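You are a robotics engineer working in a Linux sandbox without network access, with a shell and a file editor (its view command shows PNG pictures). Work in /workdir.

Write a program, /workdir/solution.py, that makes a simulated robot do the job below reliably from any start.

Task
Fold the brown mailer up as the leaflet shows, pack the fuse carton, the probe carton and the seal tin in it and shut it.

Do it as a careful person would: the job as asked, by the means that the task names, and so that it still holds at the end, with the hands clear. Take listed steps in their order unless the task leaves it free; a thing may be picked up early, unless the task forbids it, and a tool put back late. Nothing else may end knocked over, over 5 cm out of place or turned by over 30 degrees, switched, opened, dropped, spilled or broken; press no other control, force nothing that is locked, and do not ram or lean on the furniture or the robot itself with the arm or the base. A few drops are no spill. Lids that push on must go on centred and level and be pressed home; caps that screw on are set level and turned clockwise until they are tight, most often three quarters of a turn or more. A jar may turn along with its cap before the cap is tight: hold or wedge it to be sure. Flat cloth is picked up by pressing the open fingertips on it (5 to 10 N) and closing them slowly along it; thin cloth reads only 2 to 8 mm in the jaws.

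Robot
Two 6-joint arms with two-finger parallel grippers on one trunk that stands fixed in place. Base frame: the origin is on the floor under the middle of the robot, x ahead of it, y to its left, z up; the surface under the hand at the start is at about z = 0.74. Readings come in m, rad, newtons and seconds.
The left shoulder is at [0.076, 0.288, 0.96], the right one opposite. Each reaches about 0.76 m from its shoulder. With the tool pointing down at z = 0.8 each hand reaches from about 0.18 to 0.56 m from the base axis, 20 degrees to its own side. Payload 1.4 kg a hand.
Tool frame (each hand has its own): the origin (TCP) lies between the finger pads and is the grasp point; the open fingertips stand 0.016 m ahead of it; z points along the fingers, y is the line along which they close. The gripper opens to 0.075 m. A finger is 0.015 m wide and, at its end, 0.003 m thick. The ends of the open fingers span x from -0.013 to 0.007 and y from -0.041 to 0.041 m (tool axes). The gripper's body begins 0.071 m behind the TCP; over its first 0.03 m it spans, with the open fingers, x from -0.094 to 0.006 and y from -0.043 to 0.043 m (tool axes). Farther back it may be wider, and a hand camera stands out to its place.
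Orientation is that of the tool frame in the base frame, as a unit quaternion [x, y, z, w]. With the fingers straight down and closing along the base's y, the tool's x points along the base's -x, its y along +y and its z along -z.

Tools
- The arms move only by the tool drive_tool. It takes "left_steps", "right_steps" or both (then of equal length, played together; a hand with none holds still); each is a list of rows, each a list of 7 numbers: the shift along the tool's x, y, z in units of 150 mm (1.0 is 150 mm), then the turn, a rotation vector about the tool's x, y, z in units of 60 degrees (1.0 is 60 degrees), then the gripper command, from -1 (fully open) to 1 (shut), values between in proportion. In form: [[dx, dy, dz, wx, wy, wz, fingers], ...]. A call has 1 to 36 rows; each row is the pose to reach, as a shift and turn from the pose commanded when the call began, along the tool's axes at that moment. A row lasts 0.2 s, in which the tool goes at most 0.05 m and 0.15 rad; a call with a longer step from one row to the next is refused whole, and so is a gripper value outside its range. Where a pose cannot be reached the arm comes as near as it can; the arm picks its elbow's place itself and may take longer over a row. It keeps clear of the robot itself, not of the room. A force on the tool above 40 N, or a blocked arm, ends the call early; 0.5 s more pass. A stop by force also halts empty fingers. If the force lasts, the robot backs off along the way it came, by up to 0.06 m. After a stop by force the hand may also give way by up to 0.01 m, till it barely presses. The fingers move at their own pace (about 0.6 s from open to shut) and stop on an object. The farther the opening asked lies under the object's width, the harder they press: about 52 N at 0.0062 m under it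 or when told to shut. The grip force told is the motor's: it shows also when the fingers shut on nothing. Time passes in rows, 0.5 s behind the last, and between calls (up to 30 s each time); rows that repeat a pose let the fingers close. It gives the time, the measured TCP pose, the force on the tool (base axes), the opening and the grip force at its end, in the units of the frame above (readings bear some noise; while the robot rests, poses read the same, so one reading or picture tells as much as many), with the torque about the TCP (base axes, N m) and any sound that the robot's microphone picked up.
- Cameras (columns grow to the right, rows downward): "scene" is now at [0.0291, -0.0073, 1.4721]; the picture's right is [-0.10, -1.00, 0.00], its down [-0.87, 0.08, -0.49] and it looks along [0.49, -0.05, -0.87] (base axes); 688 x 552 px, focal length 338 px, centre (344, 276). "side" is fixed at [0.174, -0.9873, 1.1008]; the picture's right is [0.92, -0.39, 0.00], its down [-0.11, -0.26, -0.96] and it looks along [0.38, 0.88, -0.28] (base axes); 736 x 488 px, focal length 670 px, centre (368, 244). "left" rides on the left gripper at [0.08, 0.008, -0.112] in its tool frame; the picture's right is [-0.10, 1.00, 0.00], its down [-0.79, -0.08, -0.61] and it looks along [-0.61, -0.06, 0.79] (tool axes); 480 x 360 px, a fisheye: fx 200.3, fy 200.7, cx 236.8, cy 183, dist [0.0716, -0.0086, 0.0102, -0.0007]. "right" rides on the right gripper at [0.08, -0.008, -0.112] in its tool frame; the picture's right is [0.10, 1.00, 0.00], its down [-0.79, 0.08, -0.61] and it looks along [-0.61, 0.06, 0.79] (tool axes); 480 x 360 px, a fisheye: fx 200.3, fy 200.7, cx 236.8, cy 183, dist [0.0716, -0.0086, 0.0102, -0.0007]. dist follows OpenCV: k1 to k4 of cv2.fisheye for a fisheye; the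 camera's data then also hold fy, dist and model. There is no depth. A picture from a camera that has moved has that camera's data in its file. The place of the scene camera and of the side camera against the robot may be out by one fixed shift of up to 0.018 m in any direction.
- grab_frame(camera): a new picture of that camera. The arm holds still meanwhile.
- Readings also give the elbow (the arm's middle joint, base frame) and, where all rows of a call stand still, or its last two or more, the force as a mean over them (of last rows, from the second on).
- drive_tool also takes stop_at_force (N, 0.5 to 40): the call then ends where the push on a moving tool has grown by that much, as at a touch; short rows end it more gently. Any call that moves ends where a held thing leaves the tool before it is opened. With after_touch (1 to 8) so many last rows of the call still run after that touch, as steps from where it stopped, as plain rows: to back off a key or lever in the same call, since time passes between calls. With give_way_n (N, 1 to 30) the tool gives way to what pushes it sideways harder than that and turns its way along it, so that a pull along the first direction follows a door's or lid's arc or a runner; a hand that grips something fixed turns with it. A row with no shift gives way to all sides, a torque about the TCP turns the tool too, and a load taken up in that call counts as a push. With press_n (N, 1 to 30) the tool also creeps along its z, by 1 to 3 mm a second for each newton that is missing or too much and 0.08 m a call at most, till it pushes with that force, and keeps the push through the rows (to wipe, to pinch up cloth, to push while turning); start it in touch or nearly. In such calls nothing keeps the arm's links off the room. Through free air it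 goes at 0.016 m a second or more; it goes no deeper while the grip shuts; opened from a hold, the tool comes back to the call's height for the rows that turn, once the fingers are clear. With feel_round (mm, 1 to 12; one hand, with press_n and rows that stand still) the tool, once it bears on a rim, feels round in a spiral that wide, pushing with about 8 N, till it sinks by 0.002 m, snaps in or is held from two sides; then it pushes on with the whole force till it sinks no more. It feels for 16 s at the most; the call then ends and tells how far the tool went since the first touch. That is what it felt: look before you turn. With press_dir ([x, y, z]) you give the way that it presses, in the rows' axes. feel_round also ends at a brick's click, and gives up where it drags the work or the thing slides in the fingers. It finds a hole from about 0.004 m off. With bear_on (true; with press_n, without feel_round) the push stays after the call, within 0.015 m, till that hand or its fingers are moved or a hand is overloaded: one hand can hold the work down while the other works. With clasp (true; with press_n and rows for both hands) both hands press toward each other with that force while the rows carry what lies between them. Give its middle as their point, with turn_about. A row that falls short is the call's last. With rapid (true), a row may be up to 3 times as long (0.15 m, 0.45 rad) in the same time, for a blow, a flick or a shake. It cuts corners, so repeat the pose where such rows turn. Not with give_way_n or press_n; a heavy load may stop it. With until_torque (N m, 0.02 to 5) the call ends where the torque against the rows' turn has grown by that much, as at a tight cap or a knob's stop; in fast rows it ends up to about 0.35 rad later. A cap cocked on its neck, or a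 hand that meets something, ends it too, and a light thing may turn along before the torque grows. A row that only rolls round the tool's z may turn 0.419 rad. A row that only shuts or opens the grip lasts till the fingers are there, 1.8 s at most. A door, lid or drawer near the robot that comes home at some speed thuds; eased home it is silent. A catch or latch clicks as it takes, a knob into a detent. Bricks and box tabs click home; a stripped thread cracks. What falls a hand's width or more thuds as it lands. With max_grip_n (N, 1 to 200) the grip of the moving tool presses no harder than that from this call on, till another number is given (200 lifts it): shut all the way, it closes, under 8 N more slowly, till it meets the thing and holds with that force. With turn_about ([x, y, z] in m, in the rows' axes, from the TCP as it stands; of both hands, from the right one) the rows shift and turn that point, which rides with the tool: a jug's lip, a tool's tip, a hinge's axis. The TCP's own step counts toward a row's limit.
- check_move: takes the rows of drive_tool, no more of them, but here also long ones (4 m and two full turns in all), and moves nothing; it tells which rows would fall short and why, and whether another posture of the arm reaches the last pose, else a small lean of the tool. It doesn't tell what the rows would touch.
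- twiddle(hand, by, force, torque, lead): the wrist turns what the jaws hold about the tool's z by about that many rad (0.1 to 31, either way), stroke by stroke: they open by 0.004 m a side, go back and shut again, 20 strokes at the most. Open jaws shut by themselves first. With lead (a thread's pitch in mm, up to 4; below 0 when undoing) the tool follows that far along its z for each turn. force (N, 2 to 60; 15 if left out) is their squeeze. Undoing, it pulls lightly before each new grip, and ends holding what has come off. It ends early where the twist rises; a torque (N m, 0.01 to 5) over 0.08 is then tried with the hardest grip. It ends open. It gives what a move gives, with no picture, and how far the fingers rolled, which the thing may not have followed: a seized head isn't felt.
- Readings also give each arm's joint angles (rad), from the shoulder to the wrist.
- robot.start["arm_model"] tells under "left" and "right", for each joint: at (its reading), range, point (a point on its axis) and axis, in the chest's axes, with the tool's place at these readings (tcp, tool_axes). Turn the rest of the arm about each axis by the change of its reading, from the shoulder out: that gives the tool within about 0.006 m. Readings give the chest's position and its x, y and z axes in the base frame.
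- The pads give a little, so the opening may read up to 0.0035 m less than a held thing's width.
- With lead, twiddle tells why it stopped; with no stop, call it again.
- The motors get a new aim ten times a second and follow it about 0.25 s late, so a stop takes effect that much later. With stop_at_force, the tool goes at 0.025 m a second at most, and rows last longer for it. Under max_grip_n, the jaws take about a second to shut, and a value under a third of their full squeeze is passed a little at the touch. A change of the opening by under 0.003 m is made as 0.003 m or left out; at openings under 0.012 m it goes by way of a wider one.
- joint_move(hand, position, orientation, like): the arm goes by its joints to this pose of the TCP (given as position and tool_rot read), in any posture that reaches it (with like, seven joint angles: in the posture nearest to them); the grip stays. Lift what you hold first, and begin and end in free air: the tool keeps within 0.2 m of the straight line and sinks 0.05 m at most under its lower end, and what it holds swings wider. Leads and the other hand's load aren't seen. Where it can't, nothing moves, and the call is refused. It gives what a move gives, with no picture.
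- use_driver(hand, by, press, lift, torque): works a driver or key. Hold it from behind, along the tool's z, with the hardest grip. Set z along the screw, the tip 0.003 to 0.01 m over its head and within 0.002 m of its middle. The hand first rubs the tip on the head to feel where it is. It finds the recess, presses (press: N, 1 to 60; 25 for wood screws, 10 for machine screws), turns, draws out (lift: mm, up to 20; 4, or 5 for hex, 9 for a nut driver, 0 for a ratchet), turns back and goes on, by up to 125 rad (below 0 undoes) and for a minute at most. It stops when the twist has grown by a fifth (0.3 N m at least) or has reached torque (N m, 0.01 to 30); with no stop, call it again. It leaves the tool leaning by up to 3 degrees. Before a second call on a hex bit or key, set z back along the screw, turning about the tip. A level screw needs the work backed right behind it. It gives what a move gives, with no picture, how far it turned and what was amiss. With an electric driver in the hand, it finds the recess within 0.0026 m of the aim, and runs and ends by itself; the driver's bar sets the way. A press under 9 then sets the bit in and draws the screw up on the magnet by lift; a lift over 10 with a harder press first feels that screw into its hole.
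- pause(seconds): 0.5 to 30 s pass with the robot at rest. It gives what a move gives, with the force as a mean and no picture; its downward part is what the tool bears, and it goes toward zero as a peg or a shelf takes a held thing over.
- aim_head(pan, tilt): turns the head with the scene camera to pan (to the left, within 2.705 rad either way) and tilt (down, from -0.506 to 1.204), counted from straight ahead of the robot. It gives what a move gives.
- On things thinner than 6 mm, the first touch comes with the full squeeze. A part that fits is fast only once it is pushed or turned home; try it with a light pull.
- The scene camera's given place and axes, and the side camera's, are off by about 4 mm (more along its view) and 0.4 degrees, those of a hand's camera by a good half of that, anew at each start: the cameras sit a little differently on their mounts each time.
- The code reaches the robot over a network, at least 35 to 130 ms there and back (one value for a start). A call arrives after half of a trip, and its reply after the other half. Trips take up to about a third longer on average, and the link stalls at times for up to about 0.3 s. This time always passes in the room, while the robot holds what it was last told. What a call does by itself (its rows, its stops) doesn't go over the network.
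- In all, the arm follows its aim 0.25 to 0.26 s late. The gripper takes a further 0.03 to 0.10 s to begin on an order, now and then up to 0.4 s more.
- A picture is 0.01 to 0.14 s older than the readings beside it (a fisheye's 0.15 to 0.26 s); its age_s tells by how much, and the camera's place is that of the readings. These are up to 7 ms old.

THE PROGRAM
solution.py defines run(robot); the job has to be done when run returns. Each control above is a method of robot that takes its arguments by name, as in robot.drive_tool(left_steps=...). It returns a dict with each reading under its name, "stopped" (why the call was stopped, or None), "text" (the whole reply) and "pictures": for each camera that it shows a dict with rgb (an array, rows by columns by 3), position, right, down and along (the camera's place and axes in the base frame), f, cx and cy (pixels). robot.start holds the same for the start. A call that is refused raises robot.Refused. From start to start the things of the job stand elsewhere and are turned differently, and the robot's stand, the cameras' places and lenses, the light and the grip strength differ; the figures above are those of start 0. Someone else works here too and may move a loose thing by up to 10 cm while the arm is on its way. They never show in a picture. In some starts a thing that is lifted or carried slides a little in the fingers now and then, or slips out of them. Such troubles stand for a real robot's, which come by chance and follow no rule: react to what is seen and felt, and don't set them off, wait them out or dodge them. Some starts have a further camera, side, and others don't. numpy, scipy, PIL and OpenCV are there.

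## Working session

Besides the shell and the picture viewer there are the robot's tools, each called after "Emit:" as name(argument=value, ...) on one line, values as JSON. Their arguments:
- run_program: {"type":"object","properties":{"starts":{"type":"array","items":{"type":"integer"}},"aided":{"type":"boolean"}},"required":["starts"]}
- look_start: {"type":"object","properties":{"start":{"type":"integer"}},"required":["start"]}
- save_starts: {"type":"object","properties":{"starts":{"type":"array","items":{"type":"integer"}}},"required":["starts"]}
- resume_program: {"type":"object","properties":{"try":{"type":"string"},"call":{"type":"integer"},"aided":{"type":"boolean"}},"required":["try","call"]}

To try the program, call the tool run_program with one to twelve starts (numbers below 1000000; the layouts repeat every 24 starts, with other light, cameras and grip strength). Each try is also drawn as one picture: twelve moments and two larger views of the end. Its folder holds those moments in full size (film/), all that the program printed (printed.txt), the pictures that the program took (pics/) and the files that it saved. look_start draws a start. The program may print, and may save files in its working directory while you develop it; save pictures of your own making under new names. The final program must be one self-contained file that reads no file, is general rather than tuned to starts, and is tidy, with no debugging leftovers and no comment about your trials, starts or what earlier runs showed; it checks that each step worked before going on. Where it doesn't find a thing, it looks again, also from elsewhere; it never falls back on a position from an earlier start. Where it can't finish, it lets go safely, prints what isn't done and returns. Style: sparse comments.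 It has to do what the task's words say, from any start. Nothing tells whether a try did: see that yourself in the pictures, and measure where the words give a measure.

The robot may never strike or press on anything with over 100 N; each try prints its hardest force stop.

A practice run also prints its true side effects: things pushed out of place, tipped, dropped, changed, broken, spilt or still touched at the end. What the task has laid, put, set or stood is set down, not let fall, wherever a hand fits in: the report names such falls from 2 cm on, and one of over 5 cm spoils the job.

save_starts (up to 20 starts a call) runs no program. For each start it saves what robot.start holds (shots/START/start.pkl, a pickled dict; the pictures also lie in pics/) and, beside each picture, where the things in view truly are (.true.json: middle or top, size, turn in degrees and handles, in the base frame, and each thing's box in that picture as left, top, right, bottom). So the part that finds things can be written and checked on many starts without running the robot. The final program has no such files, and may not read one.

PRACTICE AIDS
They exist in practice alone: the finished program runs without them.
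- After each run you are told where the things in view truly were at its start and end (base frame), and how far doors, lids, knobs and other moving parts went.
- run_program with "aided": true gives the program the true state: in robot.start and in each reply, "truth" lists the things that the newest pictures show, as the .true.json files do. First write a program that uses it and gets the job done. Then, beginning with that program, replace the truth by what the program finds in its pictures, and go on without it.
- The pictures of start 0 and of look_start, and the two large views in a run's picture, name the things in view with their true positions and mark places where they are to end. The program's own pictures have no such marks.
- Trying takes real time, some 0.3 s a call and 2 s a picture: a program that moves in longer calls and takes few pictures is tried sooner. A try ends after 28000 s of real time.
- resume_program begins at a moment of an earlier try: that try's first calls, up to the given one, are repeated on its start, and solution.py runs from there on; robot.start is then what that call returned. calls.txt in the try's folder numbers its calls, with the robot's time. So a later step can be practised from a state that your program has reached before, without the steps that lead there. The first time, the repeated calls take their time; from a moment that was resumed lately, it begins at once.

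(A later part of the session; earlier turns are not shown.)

```bash
cd /workdir; python3 dev/mm.py 2>&1 | head -5; ls runs/049_start9 runs/049_start20 | head -80; cat dev/mm.py
```

```text
Traceback (most recent call last):
  File "/workdir/dev/mm.py", line 3, in <module>
    cols,w=int(sys.argv[1]),int(sys.argv[2]);ims=[];out='/workdir/pics/m.png'
               ~~~~~~~~^^^
IndexError: list index out of range
runs/049_start20:
calls.txt
cp_1.pkl
cp_2.pkl
film
film.png
fit_110_scene.jpg
fit_113_left.jpg
fit_113_scene.jpg
fit_130_scene.jpg
fit_133_left.jpg
fit_133_scene.jpg
fit_147_scene.jpg
fit_150_left.jpg
fit_150_scene.jpg
fit_164_scene.jpg
fit_167_left.jpg
fit_167_scene.jpg
fit_181_scene.jpg
fit_184_left.jpg
fit_184_scene.jpg
fit_198_scene.jpg
fit_201_left.jpg
fit_201_scene.jpg
fit_215_scene.jpg
fit_218_left.jpg
fit_218_scene.jpg
fit_232_scene.jpg
fit_38_scene.jpg
fit_5_scene.jpg
fit_62_left.jpg
fit_62_scene.jpg
fit_76_scene.jpg
fit_79_left.jpg
fit_79_scene.jpg
fit_93_scene.jpg
fit_96_left.jpg
fit_96_scene.jpg
out.txt
pics
printed.txt
solution.py

runs/049_start9:
calls.txt
cp_1.pkl
cp_2.pkl
film
film.png
fit_36_scene.jpg
fit_5_scene.jpg
fit_77_scene.jpg
fit_78_scene.jpg
fit_79_scene.jpg
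fit_80_scene.jpg
fit_81_scene.jpg
fit_82_scene.jpg
fit_83_scene.jpg
fit_84_scene.jpg
fit_85_scene.jpg
fit_86_scene.jpg
out.txt
pics
printed.txt
solution.py
# mm.py cols width RUN/NAME[:crop] ...  (RUN like 048_start23, NAME a prefix in pics/ or the run folder)
import sys,glob,cv2,numpy as np,os
cols,w=int(sys.argv[1]),int(sys.argv[2]);ims=[];out='/workdir/pics/m.png'
if os.path.exists(out): os.remove(out)
for a in sys.argv[3:]:
    a,_,c=a.partition(':');r,n=a.split('/',1)
    fs=sorted(glob.glob(f'/workdir/runs/{r}/pics/{n}*.png'))or sorted(glob.glob(f'/workdir/runs/{r}/{n}*.[pj][np]g'))
    if not fs: print('missing',a)
    for f in fs:
        im=cv2.imread(f)
        if c: x0,y0,x1,y1=map(int,c.split(','));im=im[y0:y1,x0:x1]
        im=cv2.resize((255*(im/255)**.8).astype('u1'),(w,int(w*im.shape[0]/im.shape[1])),interpolation=cv2.INTER_CUBIC if im.shape[1]<w else cv2.INTER_AREA)
        cv2.putText(im,f.split('start')[-1].replace('/pics','')[:-4],(3,14),0,.5,(0,0,255),1);ims.append(im)
h=max(i.shape[0] for i in ims);W=np.zeros((h*-(-len(ims)//cols),cols*w,3),'u1')
for i,im in enumerate(ims): W[i//cols*h:i//cols*h+im.shape[0],i%cols*w:i%cols*w+w]=im
cv2.imwrite(out,W);print(len(ims),W.shape)
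```

```bash
cd /workdir; cat dev/src/b_card.py
```

```text
# The mailer's frame: origin under the middle of its floor, x toward its right wall, y toward its lid.
HALF = 1.5
FLOOR_X, FLOOR_Y, WALL = 98.4, 61.5, 68.0
EAR_X, LID_X, LID_Y, TUCK_Y = 95.0, 87.0, 129.4, 249.1
TOP_X, INNER_X, EDGE_X, TUCK_END = 166.4, 173.2, 240.2, 313.0
SIDE = {1: "+", -1: "-"}


def both_sides(half):
    return half + [(-x, y) for x, y in half[::-1]]


def make_panels():
    """name: (parent, point on the crease, outward direction, outline)"""
    notch = [(10, -129.3), (8.7, -124.3), (5, -120.6), (1, -119.4)]
    tuck = [(83, TUCK_Y), (83, 295), (81, 303), (76, 309.5), (67, TUCK_END)]
    panels = {
        "floor": (None, (0, 0), (0, 0), both_sides([(FLOOR_X, -FLOOR_Y), (FLOOR_X, FLOOR_Y)])),
        "front": ("floor", (0, -FLOOR_Y), (0, -1), both_sides([(EAR_X, -FLOOR_Y), (EAR_X, -129.3)] + notch)),
        "back": ("floor", (0, FLOOR_Y), (0, 1), both_sides([(EAR_X, FLOOR_Y), (EAR_X, LID_Y)])),
        "lid": ("back", (0, LID_Y), (0, 1), both_sides([(LID_X, LID_Y), (LID_X, TUCK_Y)])),
        "tuck": ("lid", (0, TUCK_Y), (0, 1), both_sides(tuck)),
    }
    ear = [(EAR_X, 64.5), (149, 64.5), (153, 68), (153, 113), (131, 125.5), (EAR_X, 128)]
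    wing = [(LID_X, 132), (100, 136), (115, 145), (135, 166), (147, 187), (147, 225), (LID_X, 244)]
    outer = [(FLOOR_X, -62.5), (TOP_X, -62.5), (TOP_X, 62.5), (FLOOR_X, 62.5)]
    top = [(TOP_X, -58.5), (INNER_X, -58.5), (INNER_X, 58.5), (TOP_X, 58.5)]
    inner = [(INNER_X, 58.5), (EDGE_X, 56), (EDGE_X, 44), (242.7, 43), (242.7, 21), (EDGE_X, 20)]
    inner = inner + [(x, -y) for x, y in inner[::-1]]
    for s, tag in ((1, "+"), (-1, "-")):
        for name, parent, x, outline in (
            ("front_ear", "front", EAR_X, [(x, -y) for x, y in ear]),
            ("back_ear", "back", EAR_X, ear),
            ("wing", "lid", LID_X, wing),
            ("outer", "floor", FLOOR_X, outer),
            ("top", "outer" + tag, TOP_X, top),
            ("inner", "top" + tag, INNER_X, inner),
        ):
            panels[name + tag] = (parent, (s * x, 0), (s, 0), [(s * u, v) for u, v in outline])
    return panels


PANELS = make_panels()
CREASES = [name for name in PANELS if name != "floor"]


def crease_line(name):
    _, point, out, _ = PANELS[name]
    return vec(*point, HALF), cross(vec(*out, 0), EZ)


def crease_length(name):
    return np.ptp(np.array(PANELS[name][3]) @ crease_line(name)[1][:2])


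def lineage(name):
    return [] if name == "floor" else lineage(PANELS[name][0]) + [name]


def offspring(name):
    return [other for other in CREASES if name in lineage(other)]


class Mailer:
    """Where the mailer is and how far each crease is folded."""

    def __init__(self, T, angles=None):
        self.T = T.copy()
        self.angles = dict.fromkeys(CREASES, 0.0) | (angles or {})

    def but(self, angles=None, T=None):
        return Mailer(self.T if T is None else T, self.angles | (angles or {}))

    def frames(self):
        frames = {"floor": self.T}
        for name in CREASES:
            frames[name] = frames[PANELS[name][0]] @ turn_about(*crease_line(name), self.angles[name])
        return frames

    def at(self, x, y, z=0.0):
        return apply(self.T, (x, y, z))

    def on(self, panel, x, y, z=0.0):
        """Where a point of the flat blank is now."""
        return apply(self.frames()[panel], (x, y, z))

    def dir(self, x, y, z=0.0):
        return self.T[:3, :3] @ vec(x, y, z)


def make_rims(step):
    """Points along each panel's rim with their tangents and outward normals, in the flat blank."""
    rims = {}
    for name, (_, _, _, outline) in PANELS.items():
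        outline = np.array(outline, float)
        if cv2.contourArea(outline.astype(np.float32), True) < 0:
            outline = outline[::-1]
        rows = []
        for a, b in zip(outline, np.roll(outline, -1, axis=0)):
            length = np.linalg.norm(b - a)
            n, t = int(round(length / step)), (b - a) / length
            rows += [[*(a + (b - a) * (i + 0.5) / n), HALF, *t, 0, t[1], -t[0], 0] for i in range(n)]
        ring = resample(outline, 12)
        rims[name] = (np.array(rows), np.column_stack([ring, np.full(len(ring), HALF)]))
    return rims


RIMS = make_rims(5.0)
```

```bash
cd /workdir; for r in 048_start0 048_start7 048_start10 048_start23 049_start{0,8,11,16,17,20,23}; do echo -n "$r $(grep -o 'limits \[ *[0-9.]*' runs/$r/out.txt): "; sed -n '/DONE 1 /,/DONE 2 /p' runs/$r/out.txt | grep "fit " | grep -o "true \[.*\] [-0-9.]*" | sed 's/true //; s/, 74.\]//; s/\[//; s/, /,/; s/\.0$//' | uniq | tr '\n' '|'; echo; done; sed -n '/DONE 1 /,$p' runs/049_start16/out.txt | grep -v " box \[" | cut -c1-200 | head -120
```

```text
048_start0 limits [ 188.: 439,-97 163|406,15 177|395,27 179|
048_start7 limits [ 185.: 367,39 37|416,109 59|430,167 105|430,190 136|410,200 150|391,61 173|388,41 177|
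048_start10 limits [ 185.: 389,22 -112|384,39 -149|387,40 -169|384,36 -172|383,33 -174|386,31 -179|
048_start23 limits [ 185.: 431,51 2|435,85 46|436,100 80|440,128 121|420,136 147|404,160 164|396,49 175|392,39 177|
049_start0 limits [ 188.: 439,-97 163|405,17 177|394,28 179|
049_start8 limits [ 185.: 282,-17 -88|343,80 -136|363,98 -168|376,41 -179|
049_start11 limits [ 206.: 398,-80 -75|325,-3 -97|362,41 -143|368,50 -168|379,38 -178|
049_start16 limits [ 200.: 573,111 76|524,117 87|457,-3 79|454,-6 79|451,-10 79|448,-12 79|447,-13 79|431,-21 78|448,-43 61|442,-73 43|
049_start17 limits [ 238.: 452,217 -37|399,90 -81|376,26 -133|385,42 -164|396,35 -176|395,35 -176|395,34 -177|
049_start20 limits [ 292.: 504,62 139|446,63 156|406,43 168|406,42 168|404,43 170|401,42 171|400,42 172|397,41 173|395,41 174|394,41 175|394,41 176|
049_start23 limits [ 185.: 431,51 2|434,85 46|434,98 80|440,127 120|420,135 147|404,159 163|393,51 175|391,41 177|
== DONE 1 making room real 128
[85] fit  m=0.99 n=189 [574.9 101.8 740. ] 75.5 | true [573, 111, 741] 76.0 
[91] slid l at [ 10.9 134.2   4.7] off [-0.4  1.6  1.7] push [ -0.7   1.2 -10.6] felt [-0.9  2.9 -6.8] w 0.0
[92] slid r at [-209.1  161.2    1.3] off [-0.4  3.8 -1.9] push [-4.1  1.1 -7.7] felt [-4.2  1.4 -3.9] w 0.0
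[94] slid on l at [ 10.8 132.1   5.3] off [-0.9  1.2  2.3] push [ -0.6   0.4 -11.7] felt [ 0.1  0.2 -8.3] w 0.0
[95] slid on r at [-207.8  159.1    1.8] off [ 0.5  5.6 -1.4] push [-2.3 -0.3 -9.6] felt [-2.8 -0.7 -6.7] w 0.0
[97] -- move the mailer
[100] fit  m=0.24 n=222 [461.1 175.2 740. ] -174.3 | true [524, 117, 741] 87.0 
[103] fit  m=0.22 n=334 [458.6 176.2 740. ] -173.7 | true [524, 117, 741] 87.0 
   ![108] stopped in row 16 (left hand): the force on the tool passed its limit at 40 N (the readings are from after the stop); the commanded pose is now the measured one
[109] slid l at [ 76.9 -34.1   3.4] off [0. 0. 0.] push [ 0.3  0.2 -0.1] felt [ 0.   0.2 -0. ] w 0.0
[110] slid r at [ 56.4 224.3   7. ] off [0. 0. 0.] push [-2.4 -0.5 -1.6] felt [-2.5 -0.6 -1.2] w 0.0
[112] slid on l at [ 79.2 -34.7   1.5] off [ 2.4 -0.6 -1.9] push [-0.4  0.   0.3] felt [-0.6  1.1 -0.3] w 0.0
[113] slid on r at [ 62.4 223.4   3. ] off [ 6.1 -0.9 -4.1] push [-0.6  0.4  0.9] felt [-0.3 -0.1 -1.3] w 0.0
[115] -- move the mailer
[120] fit  m=0.19 n=201 [361.1  60.3 740. ] -155.3 | true [457, -3, 742] 79.0 
[123] fit  m=0.20 n=292 [360.6  60.  740. ] -154.6 | true [457, -3, 742] 79.0 
   ![128] stopped in row 4 (left hand): the force on the tool passed its limit at 55 N (the readings are from after the stop); the commanded pose is now the measured one
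[129] slid l at [ -33.6 -107.2    2.9] off [0. 0. 0.] push [ 0.4  0.4 -1.3] felt [ 0.6  0.4 -1.3] w 0.0
[130] slid r at [ 40.7 105.7   4.4] off [0. 0. 0.] push [-0.8  0.  -0.4] felt [-0.8 -0.  -0.3] w 0.0
[132] slid on l at [ -36.6 -107.2    3.6] off [-2.9  0.1  0.7] push [ 0.9 -0.7  1.2] felt [ 0.1 -0.4  0.6] w 0.0
[133] slid on r at [ 40.7 106.    4.3] off [ 0.   0.4 -0.1] push [-1.  -0.5 -1.1] felt [-0.1  0.2 -0.5] w 0.0
[135] -- move the mailer
[140] fit  m=0.19 n=199 [358.8  59.4 740. ] -155.1 | true [454, -6, 742] 79.0 
[143] fit  m=0.28 n=319 [355.5  60.3 740. ] -155.1 | true [454, -6, 742] 79.0 
   ![148] stopped in row 6 (left hand): the force on the tool passed its limit at 43 N (the readings are from after the stop); the commanded pose is now the measured one
[149] slid l at [ -34.8 -106.9    1.9] off [0. 0. 0.] push [-0.5  0.7 -6.2] felt [-0.4  0.3 -6.2] w 0.0
[150] slid r at [ 36.6 109.2   6.5] off [0. 0. 0.] push [-1.7 -0.9 -1.1] felt [-1.8 -0.8 -0.5] w 0.0
[152] slid on l at [ -41.9 -100.2    7.7] off [-7.1  6.6  5.8] push [ 0.9 -0.8 -1.1] felt [-1.2  0.7  2.6] w 0.0
[153] slid on r at [ 37.4 110.5   5.8] off [ 0.7  1.4 -0.7] push [-0.1 -0.3  0.6] felt [ 1.4  1.9 -1.2] w 0.0
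[155] -- move the mailer
[160] fit  m=0.19 n=199 [358.2  54.6 740. ] -155.4 | true [451, -10, 741] 79.0 
[163] fit  m=0.26 n=324 [356.2  55.4 740. ] -155.5 | true [451, -10, 741] 79.0 
   ![168] stopped in row 6 (left hand): the force on the tool passed its limit at 41 N (the readings are from after the stop); the commanded pose is now the measured one
[169] slid l at [ -34.3 -108.5    1.9] off [0. 0. 0.] push [-0.3  0.7 -5. ] felt [-0.2  0.1 -5. ] w 0.0
[170] slid r at [ 40.5 104.7   4.3] off [0. 0. 0.] push [-0.8 -0.1 -0.4] felt [-1.1 -0.1 -0.4] w 0.0
[172] slid on l at [ -40.8 -101.4    7.4] off [-6.5  7.1  5.5] push [ 0.8 -0.6 -0.9] felt [ 0.3 -1.   0.8] w 0.0
[173] slid on r at [ 40.7 105.5   4.1] off [ 0.2  0.7 -0.2] push [-0.3 -0.3 -1.2] felt [ 0.7  0.6 -0.2] w 0.0
[175] -- move the mailer
[180] fit  m=0.16 n=200 [359.9  48.3 740. ] -155.5 | true [448, -12, 742] 79.0 
[183] fit  m=0.20 n=341 [358.   48.9 740. ] -155.6 | true [448, -12, 742] 79.0 
   ![188] stopped in row 4 (left hand): the force on the tool passed its limit at 50 N (the readings are from after the stop); the commanded pose is now the measured one
[189] slid l at [ -36.1 -107.8    2.8] off [0. 0. 0.] push [-0.3 -0.1 -1.7] felt [-0.2 -0.3 -1.3] w 0.0
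[190] slid r at [ 34.3 105.8   7.1] off [0. 0. 0.] push [-0.1 -0.4 -0.8] felt [-0.3 -0.4 -0.6] w 0.0
[192] slid on l at [ -36.7 -106.     3.7] off [-0.6  1.8  0.8] push [-0.3 -0.  -1. ] felt [-0.2  0.8  0.4] w 0.0
[193] slid on r at [ 34.4 106.8   6.5] off [ 0.1  1.  -0.6] push [ 0.3 -0.2  0.8] felt [ 0.2  0.4 -0.8] w 0.0
[195] -- move the mailer
[200] fit  m=0.16 n=201 [360.7  48.2 740. ] -155.5 | true [448, -12, 741] 79.0 
[203] fit  m=0.22 n=343 [358.4  48.8 740. ] -155.5 | true [448, -12, 741] 79.0 
   ![208] stopped in row 4 (left hand): the force on the tool passed its limit at 52 N (the readings are from after the stop); the commanded pose is now the measured one
[209] slid l at [ -35.3 -107.7    2.3] off [0. 0. 0.] push [-0.3  0.1 -1.7] felt [-0.2 -0.2 -1.3] w 0.0
[210] slid r at [ 34.6 106.8   6.6] off [0. 0. 0.] push [-0.4 -0.3 -0.7] felt [-0.4 -0.2 -0.3] w 0.0
[212] slid on l at [ -36.4 -104.4    3.6] off [-1.1  3.2  1.3] push [ 0.9 -1.1  0.4] felt [-0.4  0.7 -0.3] w 0.0
[213] slid on r at [ 34.3 107.5   6.7] off [-0.3  0.8  0.1] push [ 0.4 -0.2  1. ] felt [-1.4  0.3 -1.7] w 0.0
[215] -- move the mailer
[220] fit  m=0.16 n=201 [359.   49.3 740. ] -155.6 | true [447, -13, 741] 79.0 
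[223] fit  m=0.17 n=326 [359.2  45.3 740. ] -156.5 | true [447, -13, 741] 79.0 
[228] slid l at [ -29.2 -113.1    1.5] off [ 65.  -48.6  -1.5] push [ -9.1   6.9 -20.2] felt [ -8.8   5.1 -18. ] w 0.0
[229] slid r at [51.5 98.8  4.5] off [-2.  -1.5  1.5] push [ 3.  -0.1 -8.5] felt [ 2.8 -0.2 -6.2] w 0.0
   ![231] stopped in row 12 (left hand): the arm was blocked (hand on something outside); the commanded pose is now the measured one
[232] slid on l at [ -30.8 -110.2    5. ] off [0. 0. 0.] push [-0.3 -0.1 -1.4] felt [-0.3 -0.1 -1.4] w 0.0
[233] slid on r at [53.3 99.9  5.2] off [0. 0. 0.] push [-0.3 -0.2 -0.6] felt [-0.4 -0.3 -0.2] w 0.0
[235] -- move the mailer
[240] fit  m=0.16 n=202 [359.8  39.  740. ] -162.0 | true [431, -21, 741] 78.0 
[243] fit  m=0.16 n=337 [357.2  35.7 740. ] -162.8 | true [431, -21, 741] 78.0 
[246] fit  m=0.11 n=294 [354.1  36.  740. ] -162.8 | true [431, -21, 741] 78.0 
[251] slid l at [ -36.9 -106.2    3.9] off [ 57.4 -24.4   0.8] push [ -9.5   8.6 -24.4] felt [ -9.5   7.2 -23.7] w 0.0
[252] slid r at [ 35.4 104.4   4. ] off [0.7 6.2 1. ] push [ -3.8  -5.9 -16.8] felt [ -6.2  -8.5 -17.6] w 0.0
[254] slid on l at [-82.2 -87.6   4.3] off [ 69.6 -30.2   1.3] push [-10.6   8.8 -24.3] felt [ -8.4   7.8 -21. ] w 0.0
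[255] slid on r at [ 28.7 103.5   4.7] off [-5.2 11.6  1.7] push [ -3.4  -6.5 -15.3] felt [ -3.5  -6.1 -12.3] w 0.0
[257] -- move the mailer
[260] fit  m=0.17 n=204 [361.9  50.1 740. ] -160.2 | true [448, -43, 742] 61.0 
[263] fit  m=0.20 n=338 [360.2  44.7 740. ] -159.0 | true [448, -43, 742] 61.0 
[266] fit  m=0.22 n=347 [360.1  45.1 740. ] -158.0 | true [448, -43, 742] 61.0 
[271] slid l at [-91.8 -68.6   3.9] off [ 0.1 -1.2  0.9] push [ -4.    3.2 -11.3] felt [-4.   3.5 -9.5] w 0.0
[272] slid r at [ 49.4 100.9   5. ] off [-2.3 -0.1  1.9] push [ 3.2 -0.4 -7.5] felt [ 2.5 -1.5 -5.6] w 0.0
[274] slid on l at [-91.8 -67.5   3.8] off [ 0.2 -1.3  0.8] push [ -4.2   3.4 -11.5] felt [-3.5  3.  -9.6] w 0.0
[275] slid on r at [ 50.1 101.    5. ] off [-3.9 -0.2  1.9] push [ 3.2 -0.3 -7.5] felt [ 3.4 -0.6 -5.8] w 0.0
[277] -- move the mailer
[280] fit  m=0.16 n=210 [377.4  36.9 740. ] -178.5 | true [442, -73, 742] 43.0 
== checkpoint 3 call 280 t=463
== DONE 2 placing the blank real 462
[286] fit  m=0.22 n=156 [375.3  47.2 740. ] -172.6 | true [442, -73, 742] 43.0 
[292] fit  m=0.18 n=164 [380.3  38.4 740. ] -176.4 | true [442, -73, 742] 43.0 
[298] fit  m=0.22 n=170 [367.5  46.8 740. ] -175.5 | true [442, -73, 742] 43.0 
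== checkpoint 4 call 298 t=488
== DONE 3 calibrating real 488
[302] fit  m=0.21 n=245 [365.   46.5 740. ] -174.9 | true [442, -73, 742] 43.0 
[309] pry in l at [ -22.5 -125.5    1.4] off [ 2.5 -0.2  0.9] push [-0.4  4.6 -3.6] felt [-0.8  6.  -2.2] w 45.8
[311] pry up l at [-26.  -76.8  48.8] off [-3.5 23.5 -6.5] push [-0.1  0.2 -0.1] felt [-1.4  1.4 -0.3] w 45.4
[315] -- start the front wall
[317] fit  m=0.17 n=195 [366.5  46.4 740. ] -175.6 | true [442, -73, 742] 43.0 front=-1~3(nan)
[322] pry in l at [ -24.7 -128.4    1.7] off [ 0.3 -3.1  1.9] push [-0.2  5.3 -4.4] felt [-0.7  4.  -3.9] w 45.8
[324] pry up l at [-26.5 -84.3  49.3] off [-1.9 18.8 -6.8] push [-0.1  1.2 -0.6] felt [-2.3  0.9  0.6] w 45.4
[328] -- start the front wall
[330] fit  m=0.16 n=194 [367.9  47.8 740. ] -175.9 | true [442, -73, 742] 43.0 front=1~3(nan)
[335] pry in l at [ -23.3 -127.4    1.8] off [ 1.7 -2.1  0.5] push [-0.4  5.  -4.1] felt [-0.9  5.8 -2.5] w 45.8
[337] pry up l at [  -7.9 -111.1   47.5] off [15.4 -8.9 -7.4] push [-1.6  5.3 -0.4] felt [-3.3  5.4 -0.7] w 45.8
[341] -- start the front wall
[343] fit  m=0.18 n=194 [369.1  47.4 740. ] -176.0 | true [442, -73, 742] 43.0 front=1~3(nan)
[348] pry in l at [ -22.8 -128.5    1.8] off [ 2.2 -3.2  0.3] push [-0.3  5.1 -3.6] felt [-1.   6.  -3.2] w 45.8
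[350] pry up l at [  -6.4 -111.8   48.6] off [16.5 -8.5 -6. ] push [-2.   5.2 -1. ] felt [-3.2  5.1  0. ] w 45.8
[354] -- start the front wall
[356] fit  m=0.16 n=198 [370.1  48.7 740. ] -177.0 | true [442, -73, 742] 43.0 front=0~3(nan)
== FAILED the back wall Failed('could not start the front wall')
  File "/workdir/dev/src/z_job.py", line 29, in step
    raise Failed(f"could not {what}")
```

```bash
cd /workdir/dev/src; cat e_motion.py; grep -n "PRESS_SPOTS" -A6 *.py | grep -v g_bench | head -20
```

```text
STIFFNESS = 1000 * vec(75, 75, 75, 12, 11.5, 10.5)
FRICTION = np.radians([0.15, 0.42, 0.38, 0.33, 0.28, 0.25])
FLEX = np.radians([0.06, 0.06, 0.06, 0.3, 0.3, 0.3]) / 1000
MASSES, USUAL_WEIGHT = vec(1.2, 0.9, 0.45, 0.4, 0.9), vec(0, 9300, 5100, 400, 0, 0)
TIP = vec(-3, 0, 16)
OPEN = 75.0
ROW = 0.2


class Failed(Exception):
    pass


class Moved(Failed):
    """The thing that a hand was making for is no longer where it was."""


class Aim:
    """Where a tool should truly be, its opening, and the force it should exert at a point of it."""

    def __init__(self, T, width, force=(0, 0, 0), point=TIP, torque=(0, 0, 0)):
        self.T, self.width = T, width
        self.force, self.point, self.torque = vec(*force), vec(*point), vec(*torque)

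    def but(self, **changes):
        return Aim(**(vars(self) | changes))

    def shifted(self, by):
        return self.but(T=pose(by) @ self.T)

    def spot(self):
        return apply(self.T, self.point)

    def toward(self, other, t):
        R = blend(self.T, other.T, t)[:3, :3]
        a, b = apply(self.T, other.point), other.spot()
        mixed = {k: (1 - t) * vars(self)[k] + t * vars(other)[k] for k in ("width", "force", "point", "torque")}
        return Aim(pose(a + t * (b - a) - R @ other.point, R), **mixed)


def aim_at(place, R, width, point=TIP, force=(0, 0, 0)):
    return Aim(pose(place - R @ vec(*point), R), width, force, point)


class Arm:
    """One arm, with what separates its readings and commands from where it truly is."""

    def __init__(self, name, start):
        self.name = name
        self.chain = Chain(start["arm_model"][name], start["chest position"])
        self.side = self.chain.side
        self.offset, self.lead = np.zeros(6), np.zeros(6)
        self.read(start)
        self.commanded = self.chain.fk(self.read_q)
        self.aim, self.unsure = Aim(self.T, self.width), False
        self.engaged, self.cargo = False, None
        self.mount = inv(self.commanded) @ Picture(name, start["pictures"][name]).T

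    def read(self, reply):
        def value(key):
            return np.array(reply.get(f"{self.name}_mean {key}", reply[f"{self.name}_{key}"]))

        self.read_q = self.chain.ik(pose(1000 * value("position"), Rotation.from_quat(value("tool_rot")).as_matrix()))
        if self.read_q is None:
            self.read_q = value("joint angles")[Chain.USED]
        self.width, self.squeeze = 1000 * float(value("width")), float(value("gripper_force"))
        self.felt = np.r_[value("force"), 1000 * value("torque")]

    def error(self, q, load):
        T, points, dirs = self.chain.links(q)
        centres = np.vstack([(points[1:3] + points[2:4]) / 2, points[4:], apply(T, (-35, 0, -90))])
        moments = MASSES * (centres - points[:, None]).transpose(2, 0, 1) * np.triu(np.ones((6, 5)), -1)
        weight = 9.81 * (dirs[:, 1] * moments[0].sum(1) - dirs[:, 0] * moments[1].sum(1))
        return self.offset + FLEX * (weight - USUAL_WEIGHT - load)

    def load(self):
        """The joint torques with which the arm pushes on things."""
        q = self.chain.ik(self.commanded)
        return np.zeros(6) if q is None else STIFFNESS * (q - self.lead - self.read_q)

    @property
    def q(self):
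        return self.read_q + self.error(self.read_q, self.load())

    @property
    def T(self):
        return self.chain.fk(self.q)

    def spot(self, point=None):
        return apply(self.T, self.aim.point if point is None else point)

    def push(self):
        """The force that the fingertips exert."""
        J = self.chain.jacobian(self.q, self.aim.point)[1][:3]
        return np.linalg.lstsq(J.T / FRICTION[:, None] / STIFFNESS[:, None], self.load() / FRICTION / STIFFNESS, None)[0]

    def reaches(self, aim):
        q = self.chain.ik(aim.T)
        return q is not None and self.chain.slack(q) > 1

    def shape(self):
        return Shape(self.chain, self.q, self.width)

    def resync(self):
        load = -self.chain.jacobian(self.read_q)[1].T @ self.felt
        self.commanded, self.lead = self.chain.fk(self.read_q + load / STIFFNESS), np.zeros(6)
        self.aim, self.unsure = Aim(self.T, self.aim.width, point=self.aim.point), True

    def commands(self, aims):
        """For each aim, the lead that overcomes the joints' friction and the pose to command."""
        out, lead, before = [], self.lead, self.chain.ik(self.aim.T)
        for aim in aims:
            q = self.chain.ik(aim.T)
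            if q is None:
                raise Failed(f"a place is out of the {self.name} arm's reach")
            if before is not None:
                lead = np.clip(lead + 1.5 * (q - before), -FRICTION, FRICTION)
            load = self.chain.jacobian(q, aim.point)[1].T @ np.r_[aim.force, aim.torque]
            before, q = q, q - self.error(q, load) + load / STIFFNESS + lead
            out.append((aim, lead, self.chain.fk(np.clip(q, self.chain.low + 0.01, self.chain.high - 0.01))))
        return out

    def timed(self, way, speed, spin):
        """The aims from the present one on, the share of the time at which each is due, and the rows needed."""
        aims = [self.aim] + list(way)
        cost = [0.0]
        for a, b in zip(aims, aims[1:]):
            d, turn = gap(a.T, b.T)
            push = np.linalg.norm(a.force - b.force)
            cost.append(cost[-1] + max(d / speed, turn / spin, push / 12, abs(a.width - b.width) / 120, 0.01) / ROW)
        return aims, np.array(cost) / cost[-1], cost[-1]


def along(aims, marks, t):
    i = int(np.clip(np.searchsorted(marks, t) - 1, 0, len(aims) - 2))
    return aims[i].toward(aims[i + 1], (t - marks[i]) / (marks[i + 1] - marks[i]))


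def find_path(start, goal, free, low, high):
    """Joint postures from start to goal with free straight ways between them (RRT-Connect)."""
    weight = vec(450, 450, 300, 260, 200, 130)
    rng = np.random.default_rng(0)

    def advance(a, b):
        n = 1 + int(np.linalg.norm((b - a) * weight) / 14)
        for i in range(1, n + 1):
            if not free(a + (b - a) * i / n):
                return a + (b - a) * max(i - 2, 0) / n, False
        return b, True

    if advance(start, goal)[1]:
        return [start, goal]
    trees = [([start], [None]), ([goal], [None])]

    def grow(tree, q):
        i = int(np.argmin(np.linalg.norm((np.array(tree[0]) - q) * weight, axis=1)))
        end, arrived = advance(tree[0][i], q)
        tree[0].append(end)
        tree[1].append(i)
        return end, arrived

    def branch(tree, i):
        return [] if i is None else branch(tree, tree[1][i]) + [tree[0][i]]

    for k in range(400):
        spread = vec(0.5, 0.35, 0.35, 0.5, 0.5, 0.6) * (0.5 + k / 200)
        q = start + (goal - start) * rng.random() + spread * (rng.standard_normal(6) - vec(0, 0.7, 0.3, 0, 0, 0))
        end, _ = grow(trees[k % 2], np.clip(q, low, high))
        if grow(trees[1 - k % 2], end)[1]:
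            break
    else:
        return None
    path = branch(trees[0], len(trees[0][0]) - 1) + branch(trees[1], len(trees[1][0]) - 1)[-2::-1]
    for _ in range(25):
        if len(path) < 3:
            break
        i, j = np.sort(rng.choice(len(path) - 1, 2, replace=False))
        a, b = (path[k] + (path[k + 1] - path[k]) * rng.random() for k in (i, j))
        if advance(a, b)[1]:
            path = path[:i + 1] + [a, b] + path[j + 1:]
    return path


class Rig:
    """Moves the two arms."""

    def __init__(self, robot):
        self.robot = robot
        self.arms = {name: Arm(name, robot.start) for name in HANDS}
        self.left, self.right = self.arms.values()
        self.clicks, self.recovering = 0, False

    def other(self, arm):
        return self.right if arm is self.left else self.left

    def take(self, reply):
        self.clicks += sum(line.count("click") for line in reply["text"].splitlines() if line.startswith("heard"))
        for arm in self.arms.values():
            arm.read(reply)
        return reply

    def move(self, ways, speed=150.0, spin=36.0, still=1, resume=2, **options):
        """Leads each arm through its aims; tells whether the move ran to its end."""
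        timed = {arm: arm.timed(way, speed, spin) for arm, way in ways.items()}
        pace = np.ones(int(np.ceil(max(rows for _, _, rows in timed.values()))))
        times = np.cumsum(np.r_[0.4, pace, 0.4, 0.15] if speed > 60 else pace)
        plan = {}
        for arm, (aims, marks, _) in timed.items():
            shares = times / times[-1]
            if len(aims) > 2 and len(ways) > 1:
                shares = np.interp(shares, np.linspace(0, 1, len(marks)), marks)
            plan[arm] = arm.commands([along(aims, marks, t) for t in shares])
            plan[arm] += plan[arm][-1:] * still
        return self.play(plan, resume, options)

    def play(self, plan, resume, options):
        """Sends planned commands, and takes them up again where card that left the jaws has ended a call."""
        last, steps = {arm: arm.commanded for arm in plan}, {arm: [] for arm in plan}
        for row in zip(*plan.values()):
            jumps = [gap(last[arm], T) for arm, (_, _, T) in zip(plan, row)]
            n = max(int(max(d / 48, turn / 8.3)) + 1 for d, turn in jumps)
            for arm, (aim, lead, T) in zip(plan, row):
                steps[arm] += [(aim, lead, blend(last[arm], T, (k + 1) / n)) for k in range(n)]
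                last[arm] = T
        total = max(map(len, steps.values()))
        for part in np.array_split(np.arange(total), int(np.ceil(total / 36))):
            text = self.drive({arm: [steps[arm][i] for i in part] for arm in plan}, options)
            if text is None:
                continue
            self.recover(plan)
            slipped = re.search(r"stopped in row (\d+).*held thing", text)
            if not (slipped and resume):
                return False
            first = part[0] + min(max(int(slipped[1]) - 2, 0), len(part) - 1)
            return self.play({arm: own[first:] for arm, own in steps.items()}, resume - 1, options)
        return True

    def drive(self, steps, options):
        """One call of the arms; gives the reply's text if it fell short."""
        rows = {}
        for arm, own in steps.items():
            relative = [(inv(arm.commanded) @ T, aim.width) for aim, _, T in own]
            rows[arm.name + "_steps"] = [
                [*map(float, T[:3, 3] / 150), *map(float, logm(T[:3, :3]) * 3 / np.pi),
                 float(np.clip(1 - 2 * width / OPEN, -1, 1))] for T, width in relative]
            arm.aim, arm.lead, arm.commanded = own[-1]
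        reply = self.take(self.robot.drive_tool(**rows, **options))
        return reply["text"] if reply["stopped"] or "out of reach" in reply["text"] else None

    def recover(self, moving):
        """A call that falls short resets both arms' commands, so a hand that was pressing has to press anew."""
        self.take(self.robot.pause(seconds=0.8))
        for arm in self.arms.values():
            aim = arm.aim
            arm.resync()
            if arm not in moving and np.linalg.norm(aim.force) > 1 and not self.recovering:
                self.recovering = True
                self.move({arm: [aim.shifted((arm.spot() - aim.spot()) * (1, 1, 0))]}, speed=40)
                self.recovering = False

    def settle(self, arm):
        """Makes the robot's commanded pose exactly the one that is kept here, in free air."""
        turn = Rotation.from_matrix(arm.commanded[:3, :3]).as_quat()
        try:
            self.take(self.robot.joint_move(hand=arm.name, position=(arm.commanded[:3, 3] / 1000).tolist(),
                                            orientation=turn.tolist(), like=np.insert(arm.read_q, 2, 0).tolist()))
            arm.unsure = False
        except self.robot.Refused:
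            pass

    def route(self, arm, goal, things, margin=15.0):
        """Aims that lead to the goal clear of the furniture, the other arm and the given balls."""
        chain, width = arm.chain, max(arm.width, goal.width)
        partner = self.other(arm).shape().balls() + (0, 0, 0, 15)
        things = np.vstack([things, partner])

        def room(q):
            shape = Shape(chain, q, width)
            least = min(shape.from_furniture(), shape.from_balls(things))
            if arm.cargo is None:
                return least
            cargo = balls(apply(shape.T, arm.cargo[:, :3]), arm.cargo[0, 3])
            return min(least, apart(cargo, things), (cargo[:, 2] - cargo[:, 3]).min() - BENCH)

        start, end = chain.ik(arm.aim.T), chain.ik(goal.T)
        if start is None or end is None or chain.slack(end) < 0:
            return None
        ends = [(chain.fk(q), min(room(q), margin) - 1.5) for q in (start, end)]

        def free(q):
            T = chain.fk(q)
            need = min([margin] + [least + 0.15 * gap(T, near)[0] for near, least in ends])
            return room(q) > need

        low, high = chain.low + 0.06, chain.high - 0.06
        low[[2, 4]], high[4] = (0.55, 0.3), np.pi - 0.3
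        path = find_path(start, end, free, low, high)
        if path is None:
            return None
        postures = [a + (b - a) * t for a, b in zip(path, path[1:])
                    for t in np.linspace(0, 1, 2 + int(np.abs(b - a).max() / 0.03))[1:]]
        widths = np.linspace(arm.aim.width, goal.width, len(postures) + 1)[1:]
        return [Aim(chain.fk(q), w) for q, w in zip(postures[:-1], widths)] + [goal]

    def travel(self, arm, goal, things, margin=15.0):
        for _ in range(3):
            way = self.route(arm, goal, things, margin) or self.route(arm, goal, things, margin / 3)
            if way is None:
                break
            if self.move({arm: way}, speed=220, spin=40):
                if arm.unsure:
                    self.settle(arm)
                return
        raise Failed(f"the {arm.name} arm finds no free way")
c_body.py:121:PRESS_SPOTS = [(name, vec(x, y, 2 * HALF)) for name, (_, _, _, outline) in PANELS.items()
c_body.py-122-               for x in range(-210, 211, 35) for y in range(-105, 300, 35)
c_body.py-123-               if cv2.pointPolygonTest(np.array(outline, np.float32), (x, y), True) > 18]
c_body.py-124-
c_body.py-125-
c_body.py-126-def card_balls(box, touched=(), lying=True):
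c_body.py-127-    """The mailer as balls; panels that the hand may touch count as farther off than they are."""
--
```

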